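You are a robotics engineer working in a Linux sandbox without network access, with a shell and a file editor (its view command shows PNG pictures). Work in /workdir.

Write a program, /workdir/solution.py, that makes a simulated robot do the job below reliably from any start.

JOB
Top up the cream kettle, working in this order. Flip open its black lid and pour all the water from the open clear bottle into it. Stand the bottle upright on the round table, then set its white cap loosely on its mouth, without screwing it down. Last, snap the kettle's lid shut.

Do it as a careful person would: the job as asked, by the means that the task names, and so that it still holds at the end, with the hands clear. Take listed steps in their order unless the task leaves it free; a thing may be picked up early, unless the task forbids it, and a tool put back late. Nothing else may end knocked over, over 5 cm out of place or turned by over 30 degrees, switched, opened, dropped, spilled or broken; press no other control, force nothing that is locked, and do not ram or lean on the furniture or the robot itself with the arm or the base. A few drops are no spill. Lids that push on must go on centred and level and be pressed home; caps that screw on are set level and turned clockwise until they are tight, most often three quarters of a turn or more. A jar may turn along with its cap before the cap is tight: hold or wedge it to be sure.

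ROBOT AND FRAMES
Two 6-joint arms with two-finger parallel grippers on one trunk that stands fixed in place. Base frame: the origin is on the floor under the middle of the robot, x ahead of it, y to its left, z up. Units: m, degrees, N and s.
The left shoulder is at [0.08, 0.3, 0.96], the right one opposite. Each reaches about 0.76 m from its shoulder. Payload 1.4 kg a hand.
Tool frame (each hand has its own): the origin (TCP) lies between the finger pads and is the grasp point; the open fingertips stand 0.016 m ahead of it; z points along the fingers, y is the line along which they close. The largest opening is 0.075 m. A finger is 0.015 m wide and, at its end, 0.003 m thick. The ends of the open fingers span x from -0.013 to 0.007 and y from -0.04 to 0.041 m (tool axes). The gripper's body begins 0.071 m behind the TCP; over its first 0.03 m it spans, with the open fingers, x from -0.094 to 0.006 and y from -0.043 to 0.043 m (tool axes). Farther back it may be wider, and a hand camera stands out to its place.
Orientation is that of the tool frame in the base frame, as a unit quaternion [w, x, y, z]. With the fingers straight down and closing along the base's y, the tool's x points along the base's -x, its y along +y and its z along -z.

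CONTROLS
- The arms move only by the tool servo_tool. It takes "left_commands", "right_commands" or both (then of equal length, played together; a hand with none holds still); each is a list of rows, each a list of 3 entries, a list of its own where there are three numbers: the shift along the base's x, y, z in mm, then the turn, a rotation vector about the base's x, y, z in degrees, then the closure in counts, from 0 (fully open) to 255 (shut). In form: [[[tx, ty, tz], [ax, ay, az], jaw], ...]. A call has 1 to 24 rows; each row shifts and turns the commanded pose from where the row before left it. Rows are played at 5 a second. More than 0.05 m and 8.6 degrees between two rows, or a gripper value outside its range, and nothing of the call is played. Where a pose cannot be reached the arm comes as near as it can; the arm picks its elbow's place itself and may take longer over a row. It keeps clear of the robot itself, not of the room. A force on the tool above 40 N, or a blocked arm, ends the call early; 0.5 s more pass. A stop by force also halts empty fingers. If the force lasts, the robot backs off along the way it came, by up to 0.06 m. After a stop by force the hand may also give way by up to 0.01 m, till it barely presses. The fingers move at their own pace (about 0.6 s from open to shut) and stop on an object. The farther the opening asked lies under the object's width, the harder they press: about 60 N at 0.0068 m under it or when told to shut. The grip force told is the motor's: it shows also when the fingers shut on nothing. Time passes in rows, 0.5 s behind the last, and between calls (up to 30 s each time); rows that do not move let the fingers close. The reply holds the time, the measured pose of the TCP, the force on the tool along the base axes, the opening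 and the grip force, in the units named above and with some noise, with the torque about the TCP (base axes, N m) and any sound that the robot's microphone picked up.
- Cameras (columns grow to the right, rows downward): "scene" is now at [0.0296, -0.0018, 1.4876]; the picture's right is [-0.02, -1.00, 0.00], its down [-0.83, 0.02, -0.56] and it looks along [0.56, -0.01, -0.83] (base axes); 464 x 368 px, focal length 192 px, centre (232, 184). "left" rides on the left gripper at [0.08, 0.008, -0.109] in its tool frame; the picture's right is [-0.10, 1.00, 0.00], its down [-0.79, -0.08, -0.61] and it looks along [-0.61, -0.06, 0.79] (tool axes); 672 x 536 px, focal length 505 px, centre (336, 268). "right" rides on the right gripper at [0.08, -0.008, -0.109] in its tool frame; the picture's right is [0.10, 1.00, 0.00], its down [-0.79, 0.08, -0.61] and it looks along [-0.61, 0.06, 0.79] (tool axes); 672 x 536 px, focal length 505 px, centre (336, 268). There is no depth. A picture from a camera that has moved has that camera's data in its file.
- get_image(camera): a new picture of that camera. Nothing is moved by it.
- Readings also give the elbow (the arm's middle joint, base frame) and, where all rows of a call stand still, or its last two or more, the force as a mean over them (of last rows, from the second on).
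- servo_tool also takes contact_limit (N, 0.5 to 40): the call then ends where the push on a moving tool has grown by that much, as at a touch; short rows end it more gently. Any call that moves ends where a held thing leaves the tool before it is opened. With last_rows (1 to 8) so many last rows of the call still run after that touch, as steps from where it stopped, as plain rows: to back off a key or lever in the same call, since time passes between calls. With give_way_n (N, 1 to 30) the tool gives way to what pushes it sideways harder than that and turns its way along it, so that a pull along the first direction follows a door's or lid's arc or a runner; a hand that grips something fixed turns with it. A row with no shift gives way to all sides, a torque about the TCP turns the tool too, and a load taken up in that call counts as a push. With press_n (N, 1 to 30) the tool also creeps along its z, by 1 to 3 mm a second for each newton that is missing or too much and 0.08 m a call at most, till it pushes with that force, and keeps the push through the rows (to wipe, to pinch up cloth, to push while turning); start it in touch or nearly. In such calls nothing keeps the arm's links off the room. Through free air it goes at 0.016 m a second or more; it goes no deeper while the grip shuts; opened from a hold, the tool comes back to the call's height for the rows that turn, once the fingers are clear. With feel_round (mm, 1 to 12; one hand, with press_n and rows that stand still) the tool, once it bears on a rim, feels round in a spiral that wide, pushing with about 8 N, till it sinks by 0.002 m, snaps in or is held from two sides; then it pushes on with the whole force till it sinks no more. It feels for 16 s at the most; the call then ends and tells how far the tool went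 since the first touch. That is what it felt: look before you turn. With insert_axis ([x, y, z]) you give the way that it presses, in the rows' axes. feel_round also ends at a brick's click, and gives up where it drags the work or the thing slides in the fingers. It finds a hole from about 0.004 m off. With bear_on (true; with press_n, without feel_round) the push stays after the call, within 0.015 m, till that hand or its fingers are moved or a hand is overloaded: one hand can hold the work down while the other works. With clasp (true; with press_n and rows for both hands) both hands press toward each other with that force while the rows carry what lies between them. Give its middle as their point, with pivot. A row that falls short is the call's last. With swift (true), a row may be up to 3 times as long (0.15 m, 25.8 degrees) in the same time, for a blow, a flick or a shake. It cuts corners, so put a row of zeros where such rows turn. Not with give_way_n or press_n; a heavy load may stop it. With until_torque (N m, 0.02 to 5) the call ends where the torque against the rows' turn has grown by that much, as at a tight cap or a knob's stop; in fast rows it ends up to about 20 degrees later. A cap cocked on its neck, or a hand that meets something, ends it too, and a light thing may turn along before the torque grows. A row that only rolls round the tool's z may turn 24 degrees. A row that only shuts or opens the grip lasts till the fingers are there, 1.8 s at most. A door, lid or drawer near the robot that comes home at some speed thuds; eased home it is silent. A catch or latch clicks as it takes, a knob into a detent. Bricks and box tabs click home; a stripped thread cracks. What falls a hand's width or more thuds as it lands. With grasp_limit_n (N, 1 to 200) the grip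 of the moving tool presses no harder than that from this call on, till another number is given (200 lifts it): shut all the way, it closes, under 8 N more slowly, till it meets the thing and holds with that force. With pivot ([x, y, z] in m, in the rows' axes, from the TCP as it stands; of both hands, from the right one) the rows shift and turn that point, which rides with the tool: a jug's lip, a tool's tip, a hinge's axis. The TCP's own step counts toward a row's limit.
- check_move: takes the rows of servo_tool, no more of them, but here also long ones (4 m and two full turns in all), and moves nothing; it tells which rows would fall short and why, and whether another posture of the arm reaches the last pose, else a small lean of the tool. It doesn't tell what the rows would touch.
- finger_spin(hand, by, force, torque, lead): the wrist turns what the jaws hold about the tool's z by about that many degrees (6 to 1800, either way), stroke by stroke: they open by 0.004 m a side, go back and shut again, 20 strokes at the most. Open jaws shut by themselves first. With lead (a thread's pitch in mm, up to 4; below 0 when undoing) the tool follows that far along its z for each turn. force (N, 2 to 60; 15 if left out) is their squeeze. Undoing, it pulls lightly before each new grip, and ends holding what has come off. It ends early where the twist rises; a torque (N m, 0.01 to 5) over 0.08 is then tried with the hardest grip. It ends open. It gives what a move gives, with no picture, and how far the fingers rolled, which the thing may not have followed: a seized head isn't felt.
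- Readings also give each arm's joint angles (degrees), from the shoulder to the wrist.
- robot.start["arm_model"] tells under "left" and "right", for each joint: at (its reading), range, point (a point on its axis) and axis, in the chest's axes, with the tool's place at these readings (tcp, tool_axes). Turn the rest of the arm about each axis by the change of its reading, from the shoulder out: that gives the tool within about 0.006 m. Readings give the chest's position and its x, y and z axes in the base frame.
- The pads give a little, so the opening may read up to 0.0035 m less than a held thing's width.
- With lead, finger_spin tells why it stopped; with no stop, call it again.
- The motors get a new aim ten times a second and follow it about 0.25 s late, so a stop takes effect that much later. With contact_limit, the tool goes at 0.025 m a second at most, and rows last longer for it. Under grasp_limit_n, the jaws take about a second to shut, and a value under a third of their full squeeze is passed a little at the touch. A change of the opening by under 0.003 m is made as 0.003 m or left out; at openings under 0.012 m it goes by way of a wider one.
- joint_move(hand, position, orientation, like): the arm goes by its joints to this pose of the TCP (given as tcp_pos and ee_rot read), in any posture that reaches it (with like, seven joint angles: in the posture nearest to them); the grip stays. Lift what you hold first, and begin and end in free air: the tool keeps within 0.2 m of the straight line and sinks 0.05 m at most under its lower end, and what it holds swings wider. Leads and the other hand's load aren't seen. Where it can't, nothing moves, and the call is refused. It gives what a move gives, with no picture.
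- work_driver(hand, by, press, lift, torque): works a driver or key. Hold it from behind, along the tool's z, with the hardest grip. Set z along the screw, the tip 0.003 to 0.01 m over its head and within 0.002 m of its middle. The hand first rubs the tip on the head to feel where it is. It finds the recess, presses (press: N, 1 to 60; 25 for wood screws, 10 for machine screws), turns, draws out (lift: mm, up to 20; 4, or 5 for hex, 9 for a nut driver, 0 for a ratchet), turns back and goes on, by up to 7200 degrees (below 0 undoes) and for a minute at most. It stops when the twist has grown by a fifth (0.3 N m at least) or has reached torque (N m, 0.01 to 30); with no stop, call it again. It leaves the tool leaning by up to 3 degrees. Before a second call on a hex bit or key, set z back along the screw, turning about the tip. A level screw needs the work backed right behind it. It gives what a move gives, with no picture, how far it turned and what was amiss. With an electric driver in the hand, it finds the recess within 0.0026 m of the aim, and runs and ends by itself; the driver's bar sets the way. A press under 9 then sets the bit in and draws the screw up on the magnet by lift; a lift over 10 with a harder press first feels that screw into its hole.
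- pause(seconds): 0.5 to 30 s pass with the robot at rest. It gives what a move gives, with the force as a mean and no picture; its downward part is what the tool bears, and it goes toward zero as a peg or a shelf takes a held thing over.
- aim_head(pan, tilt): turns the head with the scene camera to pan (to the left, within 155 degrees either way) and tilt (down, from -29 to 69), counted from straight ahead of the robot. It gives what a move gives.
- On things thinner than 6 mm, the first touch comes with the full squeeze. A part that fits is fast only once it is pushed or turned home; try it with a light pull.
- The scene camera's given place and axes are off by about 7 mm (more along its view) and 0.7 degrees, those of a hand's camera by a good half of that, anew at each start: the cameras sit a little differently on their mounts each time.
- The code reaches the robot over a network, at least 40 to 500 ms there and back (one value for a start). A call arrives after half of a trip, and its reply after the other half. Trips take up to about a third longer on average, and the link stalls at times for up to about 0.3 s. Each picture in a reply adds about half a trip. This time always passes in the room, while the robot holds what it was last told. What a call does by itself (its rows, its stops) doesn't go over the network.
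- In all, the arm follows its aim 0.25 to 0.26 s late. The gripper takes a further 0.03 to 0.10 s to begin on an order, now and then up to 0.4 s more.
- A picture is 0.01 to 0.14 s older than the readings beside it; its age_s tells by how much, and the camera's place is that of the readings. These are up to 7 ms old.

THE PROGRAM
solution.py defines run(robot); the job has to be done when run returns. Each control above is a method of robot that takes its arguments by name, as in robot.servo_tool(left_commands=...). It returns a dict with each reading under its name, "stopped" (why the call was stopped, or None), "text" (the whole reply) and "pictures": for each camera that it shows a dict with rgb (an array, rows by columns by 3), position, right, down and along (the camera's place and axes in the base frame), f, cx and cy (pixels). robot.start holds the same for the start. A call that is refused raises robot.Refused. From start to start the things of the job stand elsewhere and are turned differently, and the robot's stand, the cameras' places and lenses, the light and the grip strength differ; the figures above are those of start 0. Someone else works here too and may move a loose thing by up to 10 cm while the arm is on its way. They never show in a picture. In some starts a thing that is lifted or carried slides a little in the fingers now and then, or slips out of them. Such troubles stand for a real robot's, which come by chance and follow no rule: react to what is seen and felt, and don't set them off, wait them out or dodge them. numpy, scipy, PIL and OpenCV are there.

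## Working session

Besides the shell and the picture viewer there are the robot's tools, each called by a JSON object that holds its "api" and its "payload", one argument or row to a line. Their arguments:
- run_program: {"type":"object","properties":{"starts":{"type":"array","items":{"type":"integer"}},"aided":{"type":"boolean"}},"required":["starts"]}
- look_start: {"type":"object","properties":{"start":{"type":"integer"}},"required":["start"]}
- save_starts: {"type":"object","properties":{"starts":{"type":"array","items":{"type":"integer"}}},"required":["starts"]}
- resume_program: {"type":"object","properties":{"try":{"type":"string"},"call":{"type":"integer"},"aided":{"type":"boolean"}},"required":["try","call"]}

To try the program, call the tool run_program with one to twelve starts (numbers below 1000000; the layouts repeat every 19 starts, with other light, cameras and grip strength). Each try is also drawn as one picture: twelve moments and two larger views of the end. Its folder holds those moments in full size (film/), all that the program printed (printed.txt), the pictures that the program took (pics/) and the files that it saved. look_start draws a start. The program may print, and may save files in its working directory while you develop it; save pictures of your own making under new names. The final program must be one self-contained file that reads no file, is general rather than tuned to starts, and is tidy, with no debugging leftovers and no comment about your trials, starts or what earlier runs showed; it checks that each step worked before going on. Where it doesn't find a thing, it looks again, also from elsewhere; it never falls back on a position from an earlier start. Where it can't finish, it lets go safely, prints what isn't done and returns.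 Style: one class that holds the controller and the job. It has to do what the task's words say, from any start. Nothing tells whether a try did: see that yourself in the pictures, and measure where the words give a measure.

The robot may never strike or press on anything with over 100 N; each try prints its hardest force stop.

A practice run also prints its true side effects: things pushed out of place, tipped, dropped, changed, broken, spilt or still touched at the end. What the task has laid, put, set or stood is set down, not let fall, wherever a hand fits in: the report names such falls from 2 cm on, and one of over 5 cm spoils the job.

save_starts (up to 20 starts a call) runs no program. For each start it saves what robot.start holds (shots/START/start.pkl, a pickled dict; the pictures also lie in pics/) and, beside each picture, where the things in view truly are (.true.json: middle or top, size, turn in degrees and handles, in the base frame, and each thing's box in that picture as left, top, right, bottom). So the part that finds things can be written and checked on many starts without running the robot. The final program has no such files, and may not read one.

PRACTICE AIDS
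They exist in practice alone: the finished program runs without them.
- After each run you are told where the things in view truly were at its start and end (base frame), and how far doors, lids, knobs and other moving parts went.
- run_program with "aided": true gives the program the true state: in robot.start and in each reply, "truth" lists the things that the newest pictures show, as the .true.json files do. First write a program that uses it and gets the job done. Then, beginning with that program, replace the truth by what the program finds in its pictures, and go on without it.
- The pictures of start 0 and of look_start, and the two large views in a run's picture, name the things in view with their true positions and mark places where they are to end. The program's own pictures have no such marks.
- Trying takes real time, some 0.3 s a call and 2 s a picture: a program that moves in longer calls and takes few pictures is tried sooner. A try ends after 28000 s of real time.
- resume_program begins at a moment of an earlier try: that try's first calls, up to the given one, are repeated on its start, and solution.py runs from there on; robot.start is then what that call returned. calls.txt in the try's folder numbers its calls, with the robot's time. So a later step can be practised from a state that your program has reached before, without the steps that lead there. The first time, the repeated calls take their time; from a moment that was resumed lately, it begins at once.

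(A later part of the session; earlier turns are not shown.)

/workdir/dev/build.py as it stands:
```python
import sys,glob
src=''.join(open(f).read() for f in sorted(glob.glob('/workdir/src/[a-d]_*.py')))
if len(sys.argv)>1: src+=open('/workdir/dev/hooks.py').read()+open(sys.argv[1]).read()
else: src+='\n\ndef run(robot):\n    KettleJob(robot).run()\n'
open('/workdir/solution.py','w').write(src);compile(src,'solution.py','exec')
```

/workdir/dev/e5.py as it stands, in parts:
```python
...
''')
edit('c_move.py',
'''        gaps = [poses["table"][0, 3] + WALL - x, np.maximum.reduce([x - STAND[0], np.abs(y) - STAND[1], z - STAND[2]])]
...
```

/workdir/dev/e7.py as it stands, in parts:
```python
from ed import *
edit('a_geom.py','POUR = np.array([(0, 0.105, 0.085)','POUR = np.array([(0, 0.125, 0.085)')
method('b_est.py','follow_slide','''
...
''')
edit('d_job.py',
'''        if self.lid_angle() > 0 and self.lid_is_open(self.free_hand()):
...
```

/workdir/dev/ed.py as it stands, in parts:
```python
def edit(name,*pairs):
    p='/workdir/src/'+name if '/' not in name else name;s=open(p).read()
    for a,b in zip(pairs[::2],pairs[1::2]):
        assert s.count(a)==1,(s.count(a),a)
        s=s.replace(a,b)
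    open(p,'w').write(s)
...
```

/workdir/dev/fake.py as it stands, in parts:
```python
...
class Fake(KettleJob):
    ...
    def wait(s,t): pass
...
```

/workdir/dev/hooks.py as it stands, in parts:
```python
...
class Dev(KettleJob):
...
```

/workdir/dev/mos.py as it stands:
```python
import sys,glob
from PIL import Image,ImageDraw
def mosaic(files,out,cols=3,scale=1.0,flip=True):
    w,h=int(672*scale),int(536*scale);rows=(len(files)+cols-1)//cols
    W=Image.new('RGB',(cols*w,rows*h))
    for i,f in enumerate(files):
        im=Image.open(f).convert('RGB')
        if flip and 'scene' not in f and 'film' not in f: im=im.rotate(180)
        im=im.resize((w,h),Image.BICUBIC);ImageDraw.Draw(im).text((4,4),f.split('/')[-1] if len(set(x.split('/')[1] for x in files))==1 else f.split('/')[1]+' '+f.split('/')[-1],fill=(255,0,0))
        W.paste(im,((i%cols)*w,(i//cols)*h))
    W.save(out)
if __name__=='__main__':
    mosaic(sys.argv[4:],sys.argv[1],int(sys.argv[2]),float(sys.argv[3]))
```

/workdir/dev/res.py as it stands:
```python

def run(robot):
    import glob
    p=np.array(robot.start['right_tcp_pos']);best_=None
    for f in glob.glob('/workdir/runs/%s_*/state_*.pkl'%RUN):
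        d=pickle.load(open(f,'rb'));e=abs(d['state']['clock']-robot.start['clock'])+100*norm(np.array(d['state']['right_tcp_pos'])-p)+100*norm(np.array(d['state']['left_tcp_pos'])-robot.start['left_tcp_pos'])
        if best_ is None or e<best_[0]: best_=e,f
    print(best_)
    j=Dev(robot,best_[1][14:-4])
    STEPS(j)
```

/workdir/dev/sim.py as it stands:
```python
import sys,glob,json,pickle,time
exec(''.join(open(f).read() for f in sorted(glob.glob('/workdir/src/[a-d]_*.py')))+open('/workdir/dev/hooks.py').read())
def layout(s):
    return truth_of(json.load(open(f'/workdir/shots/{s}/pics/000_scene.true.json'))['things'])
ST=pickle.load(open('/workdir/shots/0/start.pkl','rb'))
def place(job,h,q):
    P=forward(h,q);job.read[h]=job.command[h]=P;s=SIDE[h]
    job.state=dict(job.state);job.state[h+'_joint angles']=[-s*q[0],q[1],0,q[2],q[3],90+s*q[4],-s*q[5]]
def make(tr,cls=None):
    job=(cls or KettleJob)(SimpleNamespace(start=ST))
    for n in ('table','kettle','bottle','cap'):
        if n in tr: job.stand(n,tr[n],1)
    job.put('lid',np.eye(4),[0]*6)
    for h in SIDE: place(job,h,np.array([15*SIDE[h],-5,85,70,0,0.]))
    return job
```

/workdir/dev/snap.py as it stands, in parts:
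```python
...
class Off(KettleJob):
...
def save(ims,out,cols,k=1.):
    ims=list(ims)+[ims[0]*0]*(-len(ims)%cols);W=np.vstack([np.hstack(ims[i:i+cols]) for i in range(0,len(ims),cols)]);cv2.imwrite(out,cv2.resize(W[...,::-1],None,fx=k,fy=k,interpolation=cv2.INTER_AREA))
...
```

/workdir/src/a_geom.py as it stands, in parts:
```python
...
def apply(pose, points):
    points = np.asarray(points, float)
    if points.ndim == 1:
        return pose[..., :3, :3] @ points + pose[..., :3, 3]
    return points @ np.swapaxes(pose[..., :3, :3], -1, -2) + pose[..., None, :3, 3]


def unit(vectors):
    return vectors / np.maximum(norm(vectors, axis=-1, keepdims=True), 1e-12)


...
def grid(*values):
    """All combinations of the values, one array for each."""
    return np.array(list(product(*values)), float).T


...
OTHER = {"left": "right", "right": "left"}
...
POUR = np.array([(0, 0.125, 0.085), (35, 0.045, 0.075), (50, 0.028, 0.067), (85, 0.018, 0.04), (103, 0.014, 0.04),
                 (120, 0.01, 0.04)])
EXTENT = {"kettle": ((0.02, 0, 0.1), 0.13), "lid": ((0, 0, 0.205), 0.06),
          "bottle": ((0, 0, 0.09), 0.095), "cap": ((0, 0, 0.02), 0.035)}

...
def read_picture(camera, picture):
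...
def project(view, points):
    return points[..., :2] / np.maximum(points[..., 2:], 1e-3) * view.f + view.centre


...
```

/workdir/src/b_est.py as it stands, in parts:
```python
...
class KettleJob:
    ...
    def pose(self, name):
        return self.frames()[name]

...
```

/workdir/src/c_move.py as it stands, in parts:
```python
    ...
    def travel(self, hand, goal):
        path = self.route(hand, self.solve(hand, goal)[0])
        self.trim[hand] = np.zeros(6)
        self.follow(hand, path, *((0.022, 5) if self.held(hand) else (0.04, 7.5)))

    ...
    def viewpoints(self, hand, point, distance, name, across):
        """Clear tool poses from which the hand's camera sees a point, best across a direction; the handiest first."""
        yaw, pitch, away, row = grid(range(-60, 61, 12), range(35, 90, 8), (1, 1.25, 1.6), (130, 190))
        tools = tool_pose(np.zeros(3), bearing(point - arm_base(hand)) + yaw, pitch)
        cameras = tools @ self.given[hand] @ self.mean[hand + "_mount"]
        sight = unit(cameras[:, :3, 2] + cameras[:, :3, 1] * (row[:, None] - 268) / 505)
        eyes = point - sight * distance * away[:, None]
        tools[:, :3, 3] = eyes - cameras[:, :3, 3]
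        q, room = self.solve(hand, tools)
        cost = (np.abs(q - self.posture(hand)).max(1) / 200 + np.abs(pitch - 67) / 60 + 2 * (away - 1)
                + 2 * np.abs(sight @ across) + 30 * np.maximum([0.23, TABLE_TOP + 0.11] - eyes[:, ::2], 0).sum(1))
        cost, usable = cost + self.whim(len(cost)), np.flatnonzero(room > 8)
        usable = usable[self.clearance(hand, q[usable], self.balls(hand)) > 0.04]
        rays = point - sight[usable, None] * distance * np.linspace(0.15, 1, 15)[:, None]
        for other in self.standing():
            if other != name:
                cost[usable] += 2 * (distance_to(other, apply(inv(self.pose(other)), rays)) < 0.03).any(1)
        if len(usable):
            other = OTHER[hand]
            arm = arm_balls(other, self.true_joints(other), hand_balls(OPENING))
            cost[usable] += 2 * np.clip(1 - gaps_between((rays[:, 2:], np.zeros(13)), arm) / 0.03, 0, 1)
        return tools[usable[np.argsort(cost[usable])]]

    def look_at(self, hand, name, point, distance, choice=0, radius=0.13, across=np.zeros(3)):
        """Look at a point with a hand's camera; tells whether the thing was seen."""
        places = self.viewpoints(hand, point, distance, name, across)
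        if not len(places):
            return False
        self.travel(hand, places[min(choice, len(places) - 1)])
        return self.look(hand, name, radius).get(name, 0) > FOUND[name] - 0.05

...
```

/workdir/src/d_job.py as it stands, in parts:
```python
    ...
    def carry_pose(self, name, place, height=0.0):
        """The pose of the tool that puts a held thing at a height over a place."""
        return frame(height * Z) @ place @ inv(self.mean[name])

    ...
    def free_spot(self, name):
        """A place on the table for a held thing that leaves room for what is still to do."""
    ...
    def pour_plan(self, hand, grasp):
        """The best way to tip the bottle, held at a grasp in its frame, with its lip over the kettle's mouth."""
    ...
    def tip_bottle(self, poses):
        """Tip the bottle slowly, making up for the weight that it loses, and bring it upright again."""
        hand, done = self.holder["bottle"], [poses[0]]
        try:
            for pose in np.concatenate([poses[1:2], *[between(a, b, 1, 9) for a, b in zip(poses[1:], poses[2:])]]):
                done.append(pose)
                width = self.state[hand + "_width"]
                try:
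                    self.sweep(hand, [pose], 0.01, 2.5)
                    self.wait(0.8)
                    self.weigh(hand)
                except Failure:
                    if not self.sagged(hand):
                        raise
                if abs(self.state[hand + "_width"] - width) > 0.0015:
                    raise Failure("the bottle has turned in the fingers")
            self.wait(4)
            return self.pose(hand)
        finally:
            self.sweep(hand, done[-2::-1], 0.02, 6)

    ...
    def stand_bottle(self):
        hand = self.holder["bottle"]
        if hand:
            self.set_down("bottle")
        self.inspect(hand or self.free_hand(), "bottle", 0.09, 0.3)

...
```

{"api": "resume_program", "payload": {
  "try": "041_start59",
  "call": 91,
  "aided": true
}}

```text
start 59: the program ran to its end; ended at 353 s after 55 calls; force stops 0; side effects: berry squeeze is still touched; picture: runs/042_start59/film.png
truly, at the start (base frame, m): kettle lid middle [0.505, 0.128, 0.919], turned to -0.0 degrees (shut 0.0, open 82.0); berry squeeze bottle middle [0.606, -0.153, 0.807], turned 36.0 degrees; kettle middle [0.504, 0.156, 0.818], turned 93.0 degrees; second bistro table top top [0.53, -0.05, 0.72], turned 0.0 degrees; berry squeeze bottle cap middle [0.434, -0.17, 0.745], turned 0.0 degrees; kettle switch middle [0.6, 0.185, 0.742], turned to -0.0 degrees (shut 0.0, open 14.0)
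truly, at the end (base frame, m): kettle lid middle [0.503, 0.178, 0.976], turned to 81.7 degrees (shut 0.0, open 82.0); berry squeeze bottle middle [0.6, 0.014, 0.919], turned 148.0 degrees; kettle middle [0.505, 0.157, 0.818], turned 93.0 degrees; second bistro table top top [0.53, -0.05, 0.72], turned 0.0 degrees; berry squeeze bottle cap middle [0.434, -0.17, 0.745], turned 0.0 degrees
truly, parts that move: kettle lid turns from 0 (shut) to 82 (open) degrees: -0 at the start, -0 to 82 on the way, 81.7 at the end; kettle switch turns from 0 (shut) to 14 (open) degrees: -0 at the start, -0 to -0 on the way, 0 at the end
(np.float64(0.2644948974278244), '/workdir/runs/041_start59/state_bring_to_kettle91.pkl')
tilt [  0.     35.     50.     85.    101.851 117.702]
lean 116.61095201396904
room 9.174731545712106 gap 0.012811917971076439
lean 124.53858274850668
room 3.9752655995660433 gap 0.005565891291160632
lean 130.92007957263735
```

```bash
cd /workdir/dev; python3 mos.py /tmp/w.png 4 0.75 ../runs/042_start59/drop_*.png
```

```text
(no output)
```

View /tmp/w.png

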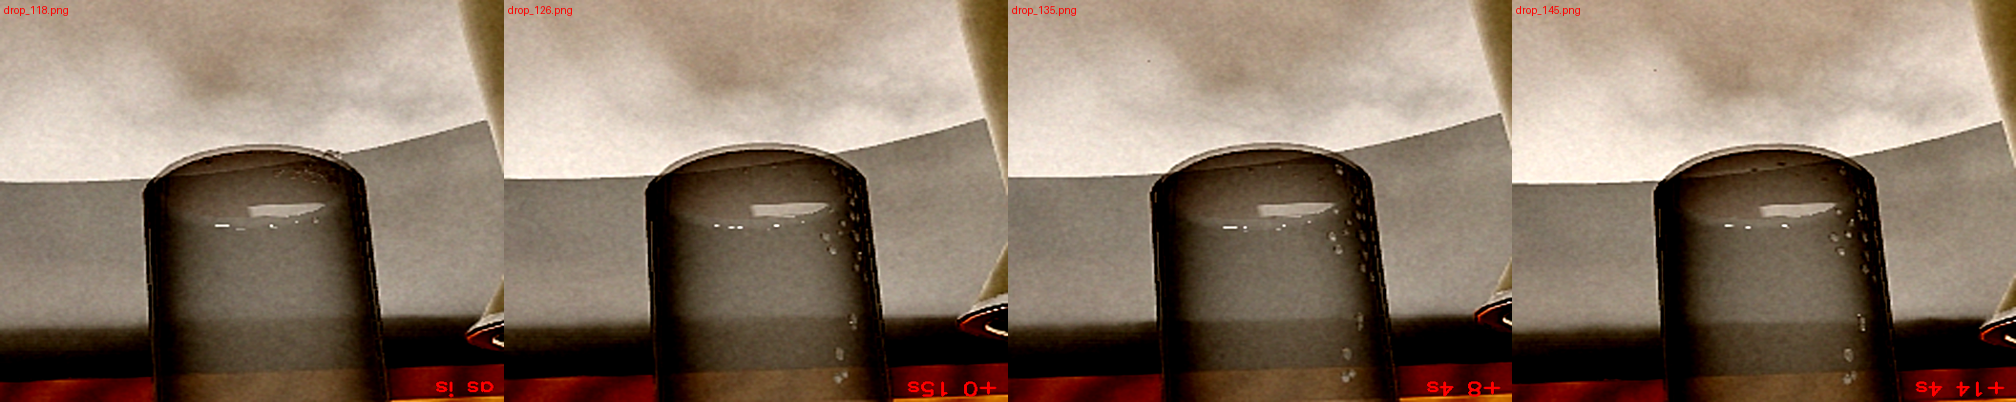

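```bash
cd /workdir/dev; cat > r4.py <<'EOF'
RUN='041'
HOLD=4
def STEPS(j):
    hand=j.holder['bottle'];w=OTHER[hand]
    plan=j.pour_plan(hand,inv(j.mean['bottle']));poses=plan.base@plan.poses
    ow=Dev.wait;Dev.wait=lambda s,t: ow(s,HOLD if t==4 else t)
    j.tip_bottle(poses)
    place=j.free_spot('bottle');j.travel(hand,j.carry_pose('bottle',place,.06));j.wait(3)
    j.look_at(w,'bottle',apply(j.pose('bottle'),.07*Z),.22)
    v=j.view;c=project(v,apply(inv(j.pose(w+'_camera'))@j.pose('bottle'),.07*Z)).astype(int)
    im=np.pad(np.array(j.robot.pic['rgb'],np.uint8),((300,300),(300,300),(0,0)))[c[1]+90:c[1]+510,c[0]+190:c[0]+410]
    im=cv2.resize(im,None,fx=2.4,fy=2.4,interpolation=cv2.INTER_CUBIC);im=np.clip((im-np.median(im))*2.+128,0,255).astype(np.uint8)
    cv2.imwrite(f'/workdir/pics/hold_{HOLD:02d}.png',im[...,::-1]);cv2.imwrite(f'hold_{HOLD:02d}.png',im[...,::-1])
EOF
sed -i "s#cv2.imwrite(f'/workdir/pics/hold_{HOLD:02d}.png',im\[...,::-1\]);##" r4.py; cat r4.py res.py > cur.py; python3 build.py cur.py
```

```text
(no output)
```

{"api": "resume_program", "payload": {
  "try": "041_start59",
  "call": 91,
  "aided": true
}}

```text
start 59: the program crashed; ended at 252 s after 26 calls; force stops 0; side effects: berry squeeze is still touched; picture: runs/043_start59/film.png
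truly, at the start (base frame, m): kettle lid middle [0.505, 0.128, 0.919], turned to -0.0 degrees (shut 0.0, open 82.0); berry squeeze bottle middle [0.606, -0.153, 0.807], turned 36.0 degrees; kettle middle [0.504, 0.156, 0.818], turned 93.0 degrees; second bistro table top top [0.53, -0.05, 0.72], turned 0.0 degrees; berry squeeze bottle cap middle [0.434, -0.17, 0.745], turned 0.0 degrees; kettle switch middle [0.6, 0.185, 0.742], turned to -0.0 degrees (shut 0.0, open 14.0)
truly, at the end (base frame, m): kettle lid middle [0.503, 0.178, 0.976], turned to 81.8 degrees (shut 0.0, open 82.0); berry squeeze bottle middle [0.573, -0.1, 0.868], turned 49.0 degrees; kettle middle [0.505, 0.157, 0.818], turned 93.0 degrees; second bistro table top top [0.53, -0.05, 0.72], turned 0.0 degrees; berry squeeze bottle cap middle [0.434, -0.17, 0.745], turned 0.0 degrees; kettle switch middle [0.6, 0.187, 0.742], turned to 0.0 degrees (shut 0.0, open 14.0)
truly, parts that move: kettle lid turns from 0 (shut) to 82 (open) degrees: -0 at the start, -0 to 81.8 on the way, 81.8 at the end; kettle switch turns from 0 (shut) to 14 (open) degrees: -0 at the start, -0 to -0 on the way, 0 at the end
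(np.float64(0.2644948974278244), '/workdir/runs/041_start59/state_bring_to_kettle91.pkl')
Traceback (most recent call last):
  File "solution.py", line 1747, in run
    STEPS(j)
    ~~~~~^^^
  File "solution.py", line 1735, in STEPS
    im=np.pad(np.array(j.robot.pic['rgb'],np.uint8),((300,300),(300,300),(0,0)))[c[1]+90:c[1]+510,c[0]+190:c[0]+410]
                       ~~~~~~~~~~~^^^^^^^
TypeError: 'NoneType' object is not subscriptable
```

```bash
cd /workdir/dev; sed -i 's/^HOLD=4/HOLD=20/' r4.py; cat r4.py res.py > cur.py; python3 build.py cur.py
```

```text
(no output)
```

{"api": "resume_program", "payload": {
  "try": "041_start59",
  "call": 91,
  "aided": true
}}

```text
start 59: the program crashed; ended at 268 s after 26 calls; force stops 0; side effects: berry squeeze is still touched; picture: runs/044_start59/film.png
truly, at the start (base frame, m): kettle lid middle [0.505, 0.128, 0.919], turned to -0.0 degrees (shut 0.0, open 82.0); berry squeeze bottle middle [0.606, -0.153, 0.807], turned 36.0 degrees; kettle middle [0.504, 0.156, 0.818], turned 93.0 degrees; second bistro table top top [0.53, -0.05, 0.72], turned 0.0 degrees; berry squeeze bottle cap middle [0.434, -0.17, 0.745], turned 0.0 degrees; kettle switch middle [0.6, 0.185, 0.742], turned to -0.0 degrees (shut 0.0, open 14.0)
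truly, at the end (base frame, m): kettle lid middle [0.503, 0.178, 0.976], turned to 81.8 degrees (shut 0.0, open 82.0); berry squeeze bottle middle [0.574, -0.098, 0.872], turned 52.0 degrees; kettle middle [0.505, 0.157, 0.818], turned 93.0 degrees; second bistro table top top [0.53, -0.05, 0.72], turned 0.0 degrees; berry squeeze bottle cap middle [0.434, -0.17, 0.745], turned 0.0 degrees; kettle switch middle [0.6, 0.187, 0.742], turned to 0.0 degrees (shut 0.0, open 14.0)
truly, parts that move: kettle lid turns from 0 (shut) to 82 (open) degrees: -0 at the start, -0 to 81.8 on the way, 81.8 at the end; kettle switch turns from 0 (shut) to 14 (open) degrees: -0 at the start, -0 to -0 on the way, 0 at the end
(np.float64(0.2644948974278244), '/workdir/runs/041_start59/state_bring_to_kettle91.pkl')
Traceback (most recent call last):
  File "solution.py", line 1747, in run
    STEPS(j)
    ~~~~~^^^
  File "solution.py", line 1735, in STEPS
    im=np.pad(np.array(j.robot.pic['rgb'],np.uint8),((300,300),(300,300),(0,0)))[c[1]+90:c[1]+510,c[0]+190:c[0]+410]
                       ~~~~~~~~~~~^^^^^^^
TypeError: 'NoneType' object is not subscriptable
```

```bash
cd /workdir/dev; ls ../runs/04[34]*/hold*; python3 mos.py /tmp/w.png 2 1 ../runs/04[34]_start59/hold_*.png
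```

```text
ls: cannot access '../runs/04[34]*/hold*': No such file or directory
Traceback (most recent call last):
  File "/workdir/dev/mos.py", line 13, in <module>
    mosaic(sys.argv[4:],sys.argv[1],int(sys.argv[2]),float(sys.argv[3]))
    ~~~~~~^^^^^^^^^^^^^^^^^^^^^^^^^^^^^^^^^^^^^^^^^^^^^^^^^^^^^^^^^^^^^^
  File "/workdir/dev/mos.py", line 7, in mosaic
    im=Image.open(f).convert('RGB')
       ~~~~~~~~~~^^^
FileNotFoundError: [Errno 2] No such file or directory: '../runs/04[34]_start59/hold_*.png'
```

View /tmp/w.png

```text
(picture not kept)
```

```bash
cd /workdir/dev; cat > r4.py <<'EOF'
RUN='041'
HOLD=15
def STEPS(j):
    hand=j.holder['bottle'];w=OTHER[hand]
    plan=j.pour_plan(hand,inv(j.mean['bottle']));poses=plan.base@plan.poses
    ow=Dev.wait;Dev.wait=lambda s,t: ow(s,HOLD if t==4 else t)
    j.tip_bottle(poses);j.stand_bottle()
EOF
cat r4.py res.py > cur.py; python3 build.py cur.py
```

```text
(no output)
```

{"api": "resume_program", "payload": {
  "try": "041_start59",
  "call": 91,
  "aided": true
}}

```text
start 59: the program ran to its end; ended at 292 s after 44 calls; force stops 0; side effects: none; picture: runs/045_start59/film.png
truly, at the start (base frame, m): kettle lid middle [0.505, 0.128, 0.919], turned to -0.0 degrees (shut 0.0, open 82.0); berry squeeze bottle middle [0.606, -0.153, 0.807], turned 36.0 degrees; kettle middle [0.504, 0.156, 0.818], turned 93.0 degrees; second bistro table top top [0.53, -0.05, 0.72], turned 0.0 degrees; berry squeeze bottle cap middle [0.434, -0.17, 0.745], turned 0.0 degrees; kettle switch middle [0.6, 0.185, 0.742], turned to -0.0 degrees (shut 0.0, open 14.0)
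truly, at the end (base frame, m): kettle lid middle [0.503, 0.178, 0.976], turned to 81.8 degrees (shut 0.0, open 82.0); berry squeeze bottle middle [0.579, -0.093, 0.807], turned 52.0 degrees; kettle middle [0.505, 0.157, 0.818], turned 93.0 degrees; second bistro table top top [0.53, -0.05, 0.72], turned 0.0 degrees; berry squeeze bottle cap middle [0.434, -0.17, 0.745], turned 0.0 degrees
truly, parts that move: kettle lid turns from 0 (shut) to 82 (open) degrees: -0 at the start, -0 to 81.8 on the way, 81.8 at the end; kettle switch turns from 0 (shut) to 14 (open) degrees: -0 at the start, -0 to -0 on the way, 0 at the end
(np.float64(0.2644948974278244), '/workdir/runs/041_start59/state_bring_to_kettle91.pkl')
```

```bash
cd /workdir/dev; python3 - <<'EOF'
from snap import *
ims=[]
for f in ['/workdir/runs/041_start59/snap_140.pkl',sorted(glob.glob('/workdir/runs/045_start59/snap_*'))[-1]]:
    j=Off(f);v=read_picture(j.cam,j.pic);c=project(v,apply(inv(j.pose(j.cam+'_camera'))@j.pose('bottle'),.07*Z)).astype(int)
    im=np.pad(np.array(j.pic['rgb'],np.uint8),((300,300),(300,300),(0,0)))[c[1]+130:c[1]+470,c[0]+200:c[0]+400][::-1,::-1]
    im=cv2.resize(im,None,fx=3,fy=3,interpolation=cv2.INTER_CUBIC);im=np.clip((im-np.median(im))*2+128,0,255).astype(np.uint8);ims.append(im)
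save(ims,'/tmp/w2.png',2,1)
EOF
```

```text
(no output)
```

View /tmp/w2.png

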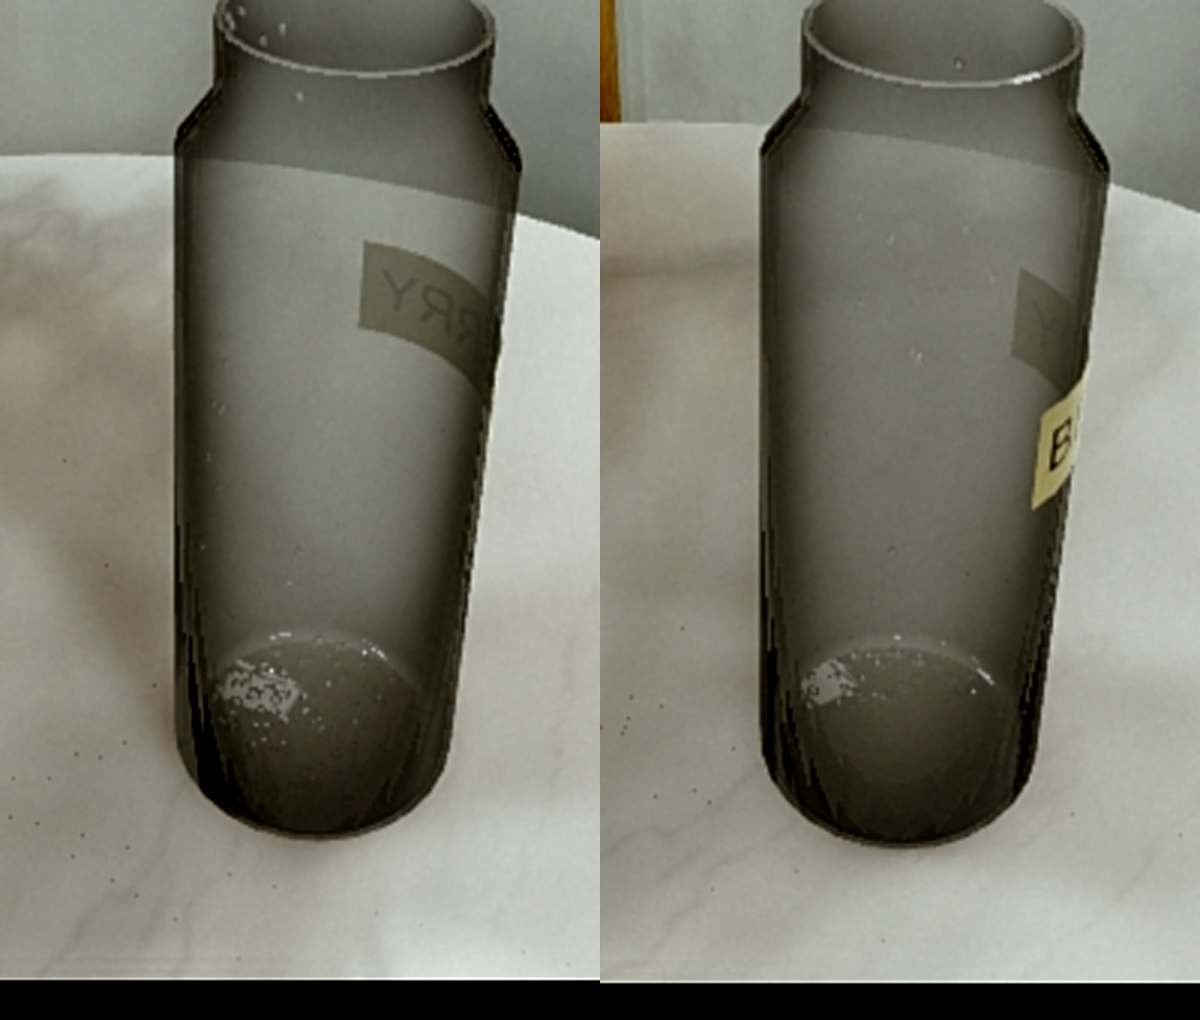

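```bash
cd /workdir/dev; python3 - <<'EOF'
from ed import *
edit('d_job.py','            self.wait(4)\n','            self.wait(DRAIN_TIME)\n')
edit('a_geom.py','''                 (120, 0.01, 0.04)])
''','''                 (120, 0.01, 0.04)])
DRAIN_TIME = 12  # seconds for the last drops to run out
''')
edit('c_move.py','yaw, pitch, away, row = grid(range(-60, 61, 12), range(35, 90, 8), (1, 1.25, 1.6), (130, 190))',
'yaw, pitch, away, off_centre = grid(range(-60, 61, 12), range(35, 90, 8), (1, 1.25, 1.6), (0.273, 0.154))',
'sight = unit(cameras[:, :3, 2] + cameras[:, :3, 1] * (row[:, None] - 268) / 505)','sight = unit(cameras[:, :3, 2] - cameras[:, :3, 1] * off_centre[:, None])')
EOF
python3 fake.py '[0,8]'; python3 build.py; awk 'length>120' ../solution.py | wc -l; python3 -m pyflakes ../solution.py 2>&1 | head; rm -rf ../src_046; cp -r ../src ../src_046; tail -5 ../solution.py
```

```text
ok   0  19s room 10 [0.53 0.16] [ 0.57 -0.02] [ 0.42 -0.09] -14 {}
ok   8  7s room 4 [0.68 0.16] [0.53 0.02] [ 0.48 -0.07] -92 {}
0
python3.13: No module named pyflakes
            print(f"The hands could not be cleared: {trouble}.")


def run(robot):
    KettleJob(robot).run()
```

{"api": "run_program", "payload": {
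  "starts": [100,101,102,103,104,105,106,107,108,109]
}}

```text
start 100: the program ran to its end; ended at 300 s after 162 calls; force stops 0; side effects: none; picture: runs/046_start100/film.png
truly, at the start (base frame, m): kettle lid middle [0.551, 0.132, 0.919], turned to -0.0 degrees (shut 0.0, open 82.0); berry squeeze bottle middle [0.538, -0.138, 0.807], turned -5.0 degrees; kettle middle [0.559, 0.159, 0.818], turned 73.0 degrees; second bistro table top top [0.58, 0.0, 0.72], turned 0.0 degrees; berry squeeze bottle cap middle [0.42, -0.186, 0.745], turned 0.0 degrees
truly, at the end (base frame, m): kettle lid middle [0.551, 0.133, 0.919], turned to -0.0 degrees (shut 0.0, open 82.0); berry squeeze bottle middle [0.532, -0.075, 0.807], turned 17.0 degrees; kettle middle [0.559, 0.16, 0.818], turned 73.0 degrees; second bistro table top top [0.58, 0.0, 0.72], turned 0.0 degrees; berry squeeze bottle cap middle [0.532, -0.075, 0.911], turned 6.0 degrees
truly, parts that move: kettle lid turns from 0 (shut) to 82 (open) degrees: -0 at the start, -0 to 82 on the way, -0 at the end; kettle switch turns from 0 (shut) to 14 (open) degrees: -0 at the start, -0 to -0 on the way, 0 at the end
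The kettle is topped up and shut, and the bottle stands on the table with its cap on.

start 101: the program ran to its end; ended at 343 s after 165 calls; force stops 0; side effects: none; picture: runs/046_start101/film.png
truly, at the start (base frame, m): kettle lid middle [0.495, 0.015, 0.919], turned to -0.0 degrees (shut 0.0, open 82.0); berry squeeze bottle middle [0.598, -0.184, 0.807], turned 134.0 degrees; kettle middle [0.52, 0.027, 0.818], turned 27.0 degrees; second bistro table top top [0.53, -0.05, 0.72], turned 0.0 degrees; berry squeeze bottle cap middle [0.37, -0.252, 0.745], turned 0.0 degrees; kettle switch middle [0.585, -0.048, 0.742], turned to -0.0 degrees (shut 0.0, open 14.0)
truly, at the end (base frame, m): kettle lid middle [0.495, 0.015, 0.919], turned to -0.0 degrees (shut 0.0, open 82.0); berry squeeze bottle middle [0.54, -0.216, 0.807], turned 121.0 degrees; kettle middle [0.52, 0.027, 0.818], turned 27.0 degrees; berry squeeze bottle cap middle [0.54, -0.216, 0.911], turned 2.0 degrees
truly, parts that move: kettle lid turns from 0 (shut) to 82 (open) degrees: -0 at the start, -0 to 82 on the way, -0 at the end; kettle switch turns from 0 (shut) to 14 (open) degrees: -0 at the start, -0 to -0 on the way, 0 at the end
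The kettle is topped up and shut, and the bottle stands on the table with its cap on.

start 102: the program ran to its end; ended at 333 s after 169 calls; force stops 0; side effects: none; picture: runs/046_start102/film.png
truly, at the start (base frame, m): kettle lid middle [0.494, 0.057, 0.919], turned to -0.0 degrees (shut 0.0, open 82.0); berry squeeze bottle middle [0.609, -0.19, 0.807], turned 104.0 degrees; kettle middle [0.521, 0.065, 0.818], turned 16.0 degrees; second bistro table top top [0.63, 0.0, 0.72], turned 0.0 degrees; berry squeeze bottle cap middle [0.47, -0.162, 0.745], turned 0.0 degrees; kettle switch middle [0.571, -0.021, 0.742], turned to -0.0 degrees (shut 0.0, open 14.0)
truly, at the end (base frame, m): kettle lid middle [0.494, 0.057, 0.919], turned to -0.0 degrees (shut 0.0, open 82.0); berry squeeze bottle middle [0.619, -0.166, 0.807], turned 77.0 degrees; kettle middle [0.521, 0.065, 0.818], turned 16.0 degrees; berry squeeze bottle cap middle [0.619, -0.166, 0.911], turned -6.0 degrees
truly, parts that move: kettle lid turns from 0 (shut) to 82 (open) degrees: -0 at the start, -0 to 82 on the way, -0 at the end; kettle switch turns from 0 (shut) to 14 (open) degrees: -0 at the start, -0 to -0 on the way, 0 at the end
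The kettle is topped up and shut, and the bottle stands on the table with its cap on.

start 103: the program ran to its end; ended at 337 s after 178 calls; force stops 0; side effects: none; picture: runs/046_start103/film.png
truly, at the start (base frame, m): kettle lid middle [0.685, 0.154, 0.919], turned to -0.0 degrees (shut 0.0, open 82.0); berry squeeze bottle middle [0.528, 0.024, 0.807], turned 24.0 degrees; kettle middle [0.684, 0.126, 0.818], turned -92.0 degrees; second bistro table top top [0.53, 0.05, 0.72], turned 0.0 degrees; berry squeeze bottle cap middle [0.475, -0.07, 0.745], turned 0.0 degrees; kettle switch middle [0.586, 0.106, 0.742], turned to -0.0 degrees (shut 0.0, open 14.0)
truly, at the end (base frame, m): kettle lid middle [0.685, 0.153, 0.919], turned to -0.0 degrees (shut 0.0, open 82.0); berry squeeze bottle middle [0.602, -0.117, 0.807], turned -33.0 degrees; kettle middle [0.684, 0.125, 0.818], turned -92.0 degrees; second bistro table top top [0.53, 0.05, 0.72], turned 0.0 degrees; berry squeeze bottle cap middle [0.602, -0.117, 0.911], turned -9.0 degrees
truly, parts that move: kettle lid turns from 0 (shut) to 82 (open) degrees: -0 at the start, -0 to 82 on the way, -0 at the end; kettle switch turns from 0 (shut) to 14 (open) degrees: -0 at the start, -0 to -0 on the way, 0 at the end
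Trying to open the kettle's lid: the left hand has fallen short.
The kettle is topped up and shut, and the bottle stands on the table with its cap on.

start 104: the program ran to its end; ended at 310 s after 164 calls; force stops 0; side effects: none; picture: runs/046_start104/film.png
truly, at the start (base frame, m): kettle lid middle [0.485, 0.113, 0.919], turned to -0.0 degrees (shut 0.0, open 82.0); berry squeeze bottle middle [0.584, -0.083, 0.807], turned 163.0 degrees; kettle middle [0.503, 0.134, 0.818], turned 50.0 degrees; second bistro table top top [0.58, 0.0, 0.72], turned 0.0 degrees; berry squeeze bottle cap middle [0.381, -0.12, 0.745], turned 0.0 degrees
truly, at the end (base frame, m): kettle lid middle [0.485, 0.113, 0.919], turned to -0.0 degrees (shut 0.0, open 82.0); berry squeeze bottle middle [0.566, -0.166, 0.807], turned 167.0 degrees; kettle middle [0.503, 0.134, 0.818], turned 50.0 degrees; second bistro table top top [0.58, 0.0, 0.72], turned 0.0 degrees; berry squeeze bottle cap middle [0.566, -0.166, 0.911], turned -13.0 degrees
truly, parts that move: kettle lid turns from 0 (shut) to 82 (open) degrees: -0 at the start, -0 to 82 on the way, -0 at the end; kettle switch turns from 0 (shut) to 14 (open) degrees: -0 at the start, -0 to -0 on the way, 0 at the end
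The kettle is topped up and shut, and the bottle stands on the table with its cap on.

start 105: the program ran to its end; ended at 462 s after 252 calls; force stops 0; side effects: none; picture: runs/046_start105/film.png
truly, at the start (base frame, m): kettle lid middle [0.571, 0.162, 0.919], turned to -0.0 degrees (shut 0.0, open 82.0); berry squeeze bottle middle [0.559, -0.043, 0.807], turned 134.0 degrees; kettle middle [0.583, 0.188, 0.818], turned 67.0 degrees; second bistro table top top [0.58, 0.05, 0.72], turned 0.0 degrees; berry squeeze bottle cap middle [0.371, -0.07, 0.745], turned 0.0 degrees
truly, at the end (base frame, m): kettle lid middle [0.571, 0.162, 0.919], turned to -0.0 degrees (shut 0.0, open 82.0); berry squeeze bottle middle [0.54, -0.115, 0.807], turned 168.0 degrees; kettle middle [0.583, 0.188, 0.818], turned 66.0 degrees; second bistro table top top [0.58, 0.05, 0.72], turned 0.0 degrees; berry squeeze bottle cap middle [0.54, -0.115, 0.911], turned 0.0 degrees
truly, parts that move: kettle lid turns from 0 (shut) to 82 (open) degrees: -0 at the start, -0 to 82 on the way, -0 at the end; kettle switch turns from 0 (shut) to 14 (open) degrees: -0 at the start, -0 to -0 on the way, 0 at the end
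Trying to pour the water into the kettle: the bottle has slid in the fingers.
Trying to pour the water into the kettle: the right hand was stopped (stopped in row 4 (right hand): the held thing left the tool; the commanded pose is now the measured one).
Trying to set the cap on the bottle: the cap does not go on.
The kettle is topped up and shut, and the bottle stands on the table with its cap on.

start 106: the program ran to its end; ended at 346 s after 155 calls; force stops 0; side effects: none; picture: runs/046_start106/film.png
truly, at the start (base frame, m): kettle lid middle [0.614, 0.05, 0.919], turned to -0.0 degrees (shut 0.0, open 82.0); berry squeeze bottle middle [0.43, -0.082, 0.807], turned 117.0 degrees; kettle middle [0.625, 0.024, 0.818], turned -66.0 degrees; second bistro table top top [0.53, -0.05, 0.72], turned 0.0 degrees; berry squeeze bottle cap middle [0.458, -0.17, 0.745], turned 0.0 degrees; kettle switch middle [0.547, -0.037, 0.742], turned to -0.0 degrees (shut 0.0, open 14.0)
truly, at the end (base frame, m): kettle lid middle [0.614, 0.049, 0.919], turned to -0.0 degrees (shut 0.0, open 82.0); berry squeeze bottle middle [0.394, -0.01, 0.807], turned 117.0 degrees; kettle middle [0.625, 0.024, 0.818], turned -66.0 degrees; second bistro table top top [0.53, -0.05, 0.72], turned 0.0 degrees; berry squeeze bottle cap middle [0.394, -0.01, 0.911], turned 17.0 degrees
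truly, parts that move: kettle lid turns from 0 (shut) to 82 (open) degrees: -0 at the start, -0 to 82 on the way, -0 at the end; kettle switch turns from 0 (shut) to 14 (open) degrees: -0 at the start, -0 to -0 on the way, 0 at the end
The kettle is topped up and shut, and the bottle stands on the table with its cap on.

start 107: the program ran to its end; ended at 379 s after 166 calls; force stops 0; side effects: none; picture: runs/046_start107/film.png
truly, at the start (base frame, m): kettle lid middle [0.602, 0.181, 0.919], turned to -0.0 degrees (shut 0.0, open 82.0); berry squeeze bottle middle [0.728, -0.192, 0.807], turned 76.0 degrees; kettle middle [0.625, 0.164, 0.818], turned -34.0 degrees; second bistro table top top [0.58, 0.0, 0.72], turned 0.0 degrees; berry squeeze bottle cap middle [0.526, -0.12, 0.745], turned 0.0 degrees; kettle switch middle [0.591, 0.071, 0.742], turned to -0.0 degrees (shut 0.0, open 14.0)
truly, at the end (base frame, m): kettle lid middle [0.605, 0.179, 0.919], turned to -0.0 degrees (shut 0.0, open 82.0); berry squeeze bottle middle [0.422, 0.074, 0.807], turned 102.0 degrees; kettle middle [0.628, 0.164, 0.818], turned -32.0 degrees; second bistro table top top [0.58, 0.0, 0.72], turned 0.0 degrees; berry squeeze bottle cap middle [0.422, 0.074, 0.911], turned 20.0 degrees
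truly, parts that move: kettle lid turns from 0 (shut) to 82 (open) degrees: -0 at the start, -0 to 82 on the way, -0 at the end; kettle switch turns from 0 (shut) to 14 (open) degrees: -0 at the start, -0 to -0 on the way, 0 at the end
The kettle is topped up and shut, and the bottle stands on the table with its cap on.

start 108: the program ran to its end; ended at 328 s after 174 calls; force stops 0; side effects: none; picture: runs/046_start108/film.png
truly, at the start (base frame, m): kettle lid middle [0.654, 0.029, 0.919], turned to -0.0 degrees (shut 0.0, open 82.0); berry squeeze bottle middle [0.415, -0.26, 0.807], turned 101.0 degrees; kettle middle [0.681, 0.037, 0.818], turned 16.0 degrees; second bistro table top top [0.53, -0.05, 0.72], turned 0.0 degrees; berry squeeze bottle cap middle [0.407, -0.17, 0.745], turned 0.0 degrees
truly, at the end (base frame, m): kettle lid middle [0.654, 0.029, 0.919], turned to -0.0 degrees (shut 0.0, open 82.0); berry squeeze bottle middle [0.426, 0.024, 0.807], turned 123.0 degrees; kettle middle [0.681, 0.036, 0.818], turned 16.0 degrees; second bistro table top top [0.53, -0.05, 0.72], turned 0.0 degrees; berry squeeze bottle cap middle [0.426, 0.024, 0.911], turned 20.0 degrees
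truly, parts that move: kettle lid turns from 0 (shut) to 82 (open) degrees: -0 at the start, -0 to 81.9 on the way, -0 at the end; kettle switch turns from 0 (shut) to 14 (open) degrees: -0 at the start, -0 to -0 on the way, 0 at the end
The kettle is topped up and shut, and the bottle stands on the table with its cap on.

start 109: the program ran to its end; ended at 308 s after 162 calls; force stops 0; side effects: none; picture: runs/046_start109/film.png
truly, at the start (base frame, m): kettle lid middle [0.539, 0.119, 0.919], turned to -0.0 degrees (shut 0.0, open 82.0); berry squeeze bottle middle [0.454, -0.062, 0.807], turned 125.0 degrees; kettle middle [0.518, 0.138, 0.818], turned 139.0 degrees; second bistro table top top [0.53, 0.0, 0.72], turned 0.0 degrees; berry squeeze bottle cap middle [0.37, -0.075, 0.745], turned 0.0 degrees; kettle switch middle [0.563, 0.226, 0.742], turned to -0.0 degrees (shut 0.0, open 14.0)
truly, at the end (base frame, m): kettle lid middle [0.538, 0.121, 0.919], turned to -0.0 degrees (shut 0.0, open 82.0); berry squeeze bottle middle [0.552, -0.136, 0.807], turned 109.0 degrees; kettle middle [0.518, 0.14, 0.818], turned 138.0 degrees; second bistro table top top [0.53, 0.0, 0.72], turned 0.0 degrees; berry squeeze bottle cap middle [0.552, -0.136, 0.911], turned -17.0 degrees; kettle switch middle [0.565, 0.227, 0.742], turned to 0.0 degrees (shut 0.0, open 14.0)
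truly, parts that move: kettle lid turns from 0 (shut) to 82 (open) degrees: -0 at the start, -0 to 82 on the way, -0 at the end; kettle switch turns from 0 (shut) to 14 (open) degrees: -0 at the start, -0 to -0 on the way, 0 at the end
The kettle is topped up and shut, and the bottle stands on the table with its cap on.
```

```bash
cd /workdir; ls runs/046_start103/film | head -20; sed -n 1,45p runs/046_start103/calls.txt | tr '\n' ';'; ls runs/046_start103/pics | grep png | head -20 | tr '\n' ' '; python3 - <<'EOF'
from PIL import Image,ImageDraw
import glob
W=Image.new('RGB',(5*380,2*300))
for i,s in enumerate(range(100,110)):
    im=Image.open(f'/workdir/runs/046_start{s}/film.png').crop((68,600,572,1000))
    f=sorted(glob.glob(f'/workdir/runs/046_start{s}/film/*'))
    f=[x for x in f if 'scene' in x and x.endswith('png')] or [x for x in f if x.endswith('png')]
    im=Image.open(f[-1]).convert('RGB');w,h=im.size
    im=im.crop((int(w*.29),int(h*.33),int(w*.71),int(h*.75))).resize((380,300),Image.LANCZOS);ImageDraw.Draw(im).text((5,5),str(s)+' '+f[-1].split('/')[-1],fill=(255,0,0))
    W.paste(im,(i%5*380,i//5*300))
W.save('/tmp/ends.png')
EOF
```

```text
00_0s.png
01_17s.png
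02_42s.png
03_65s.png
04_87s.png
05_106s.png
06_134s.png
07_160s.png
08_203s.png
09_241s.png
10_300s.png
11_337s.png
1 0.3 s get_image;2 2.1 s servo_tool;3 3.9 s servo_tool;4 3.9 s get_image;5 5.7 s servo_tool;6 7.5 s servo_tool;7 8.6 s aim_head;8 8.6 s get_image;9 13.3 s servo_tool;10 13.3 s get_image;11 17.1 s servo_tool;12 17.1 s get_image;13 20.9 s servo_tool;14 23.9 s servo_tool;15 24.0 s get_image;16 28.1 s servo_tool;17 30.8 s servo_tool;18 30.9 s get_image;19 34.3 s servo_tool;20 34.4 s get_image;21 37.2 s servo_tool;22 38.4 s servo_tool;23 38.5 s get_image;24 41.2 s servo_tool;25 42.3 s servo_tool;26 45.9 s servo_tool;27 51.3 s servo_tool;28 52.1 s servo_tool;29 54.0 s servo_tool;30 55.5 s pause;31 56.7 s servo_tool;32 58.9 s servo_tool;33 59.8 s servo_tool;34 65.2 s servo_tool;35 65.2 s get_image;36 69.9 s servo_tool;37 70.0 s get_image;38 73.4 s servo_tool;39 73.5 s get_image;40 77.0 s servo_tool;41 80.0 s servo_tool;42 80.1 s get_image;43 83.4 s servo_tool;44 83.5 s get_image;45 87.2 s servo_tool;000_left.png 000_right.png 000_scene.png 001_left.png 004_right.png 009_scene.png 011_left.png 014_left.png 018_right.png 022_left.png 024_left.png 028_left.png 044_scene.png 046_left.png 049_left.png 053_right.png 055_left.png 061_left.png 063_left.png 067_left.png 
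```

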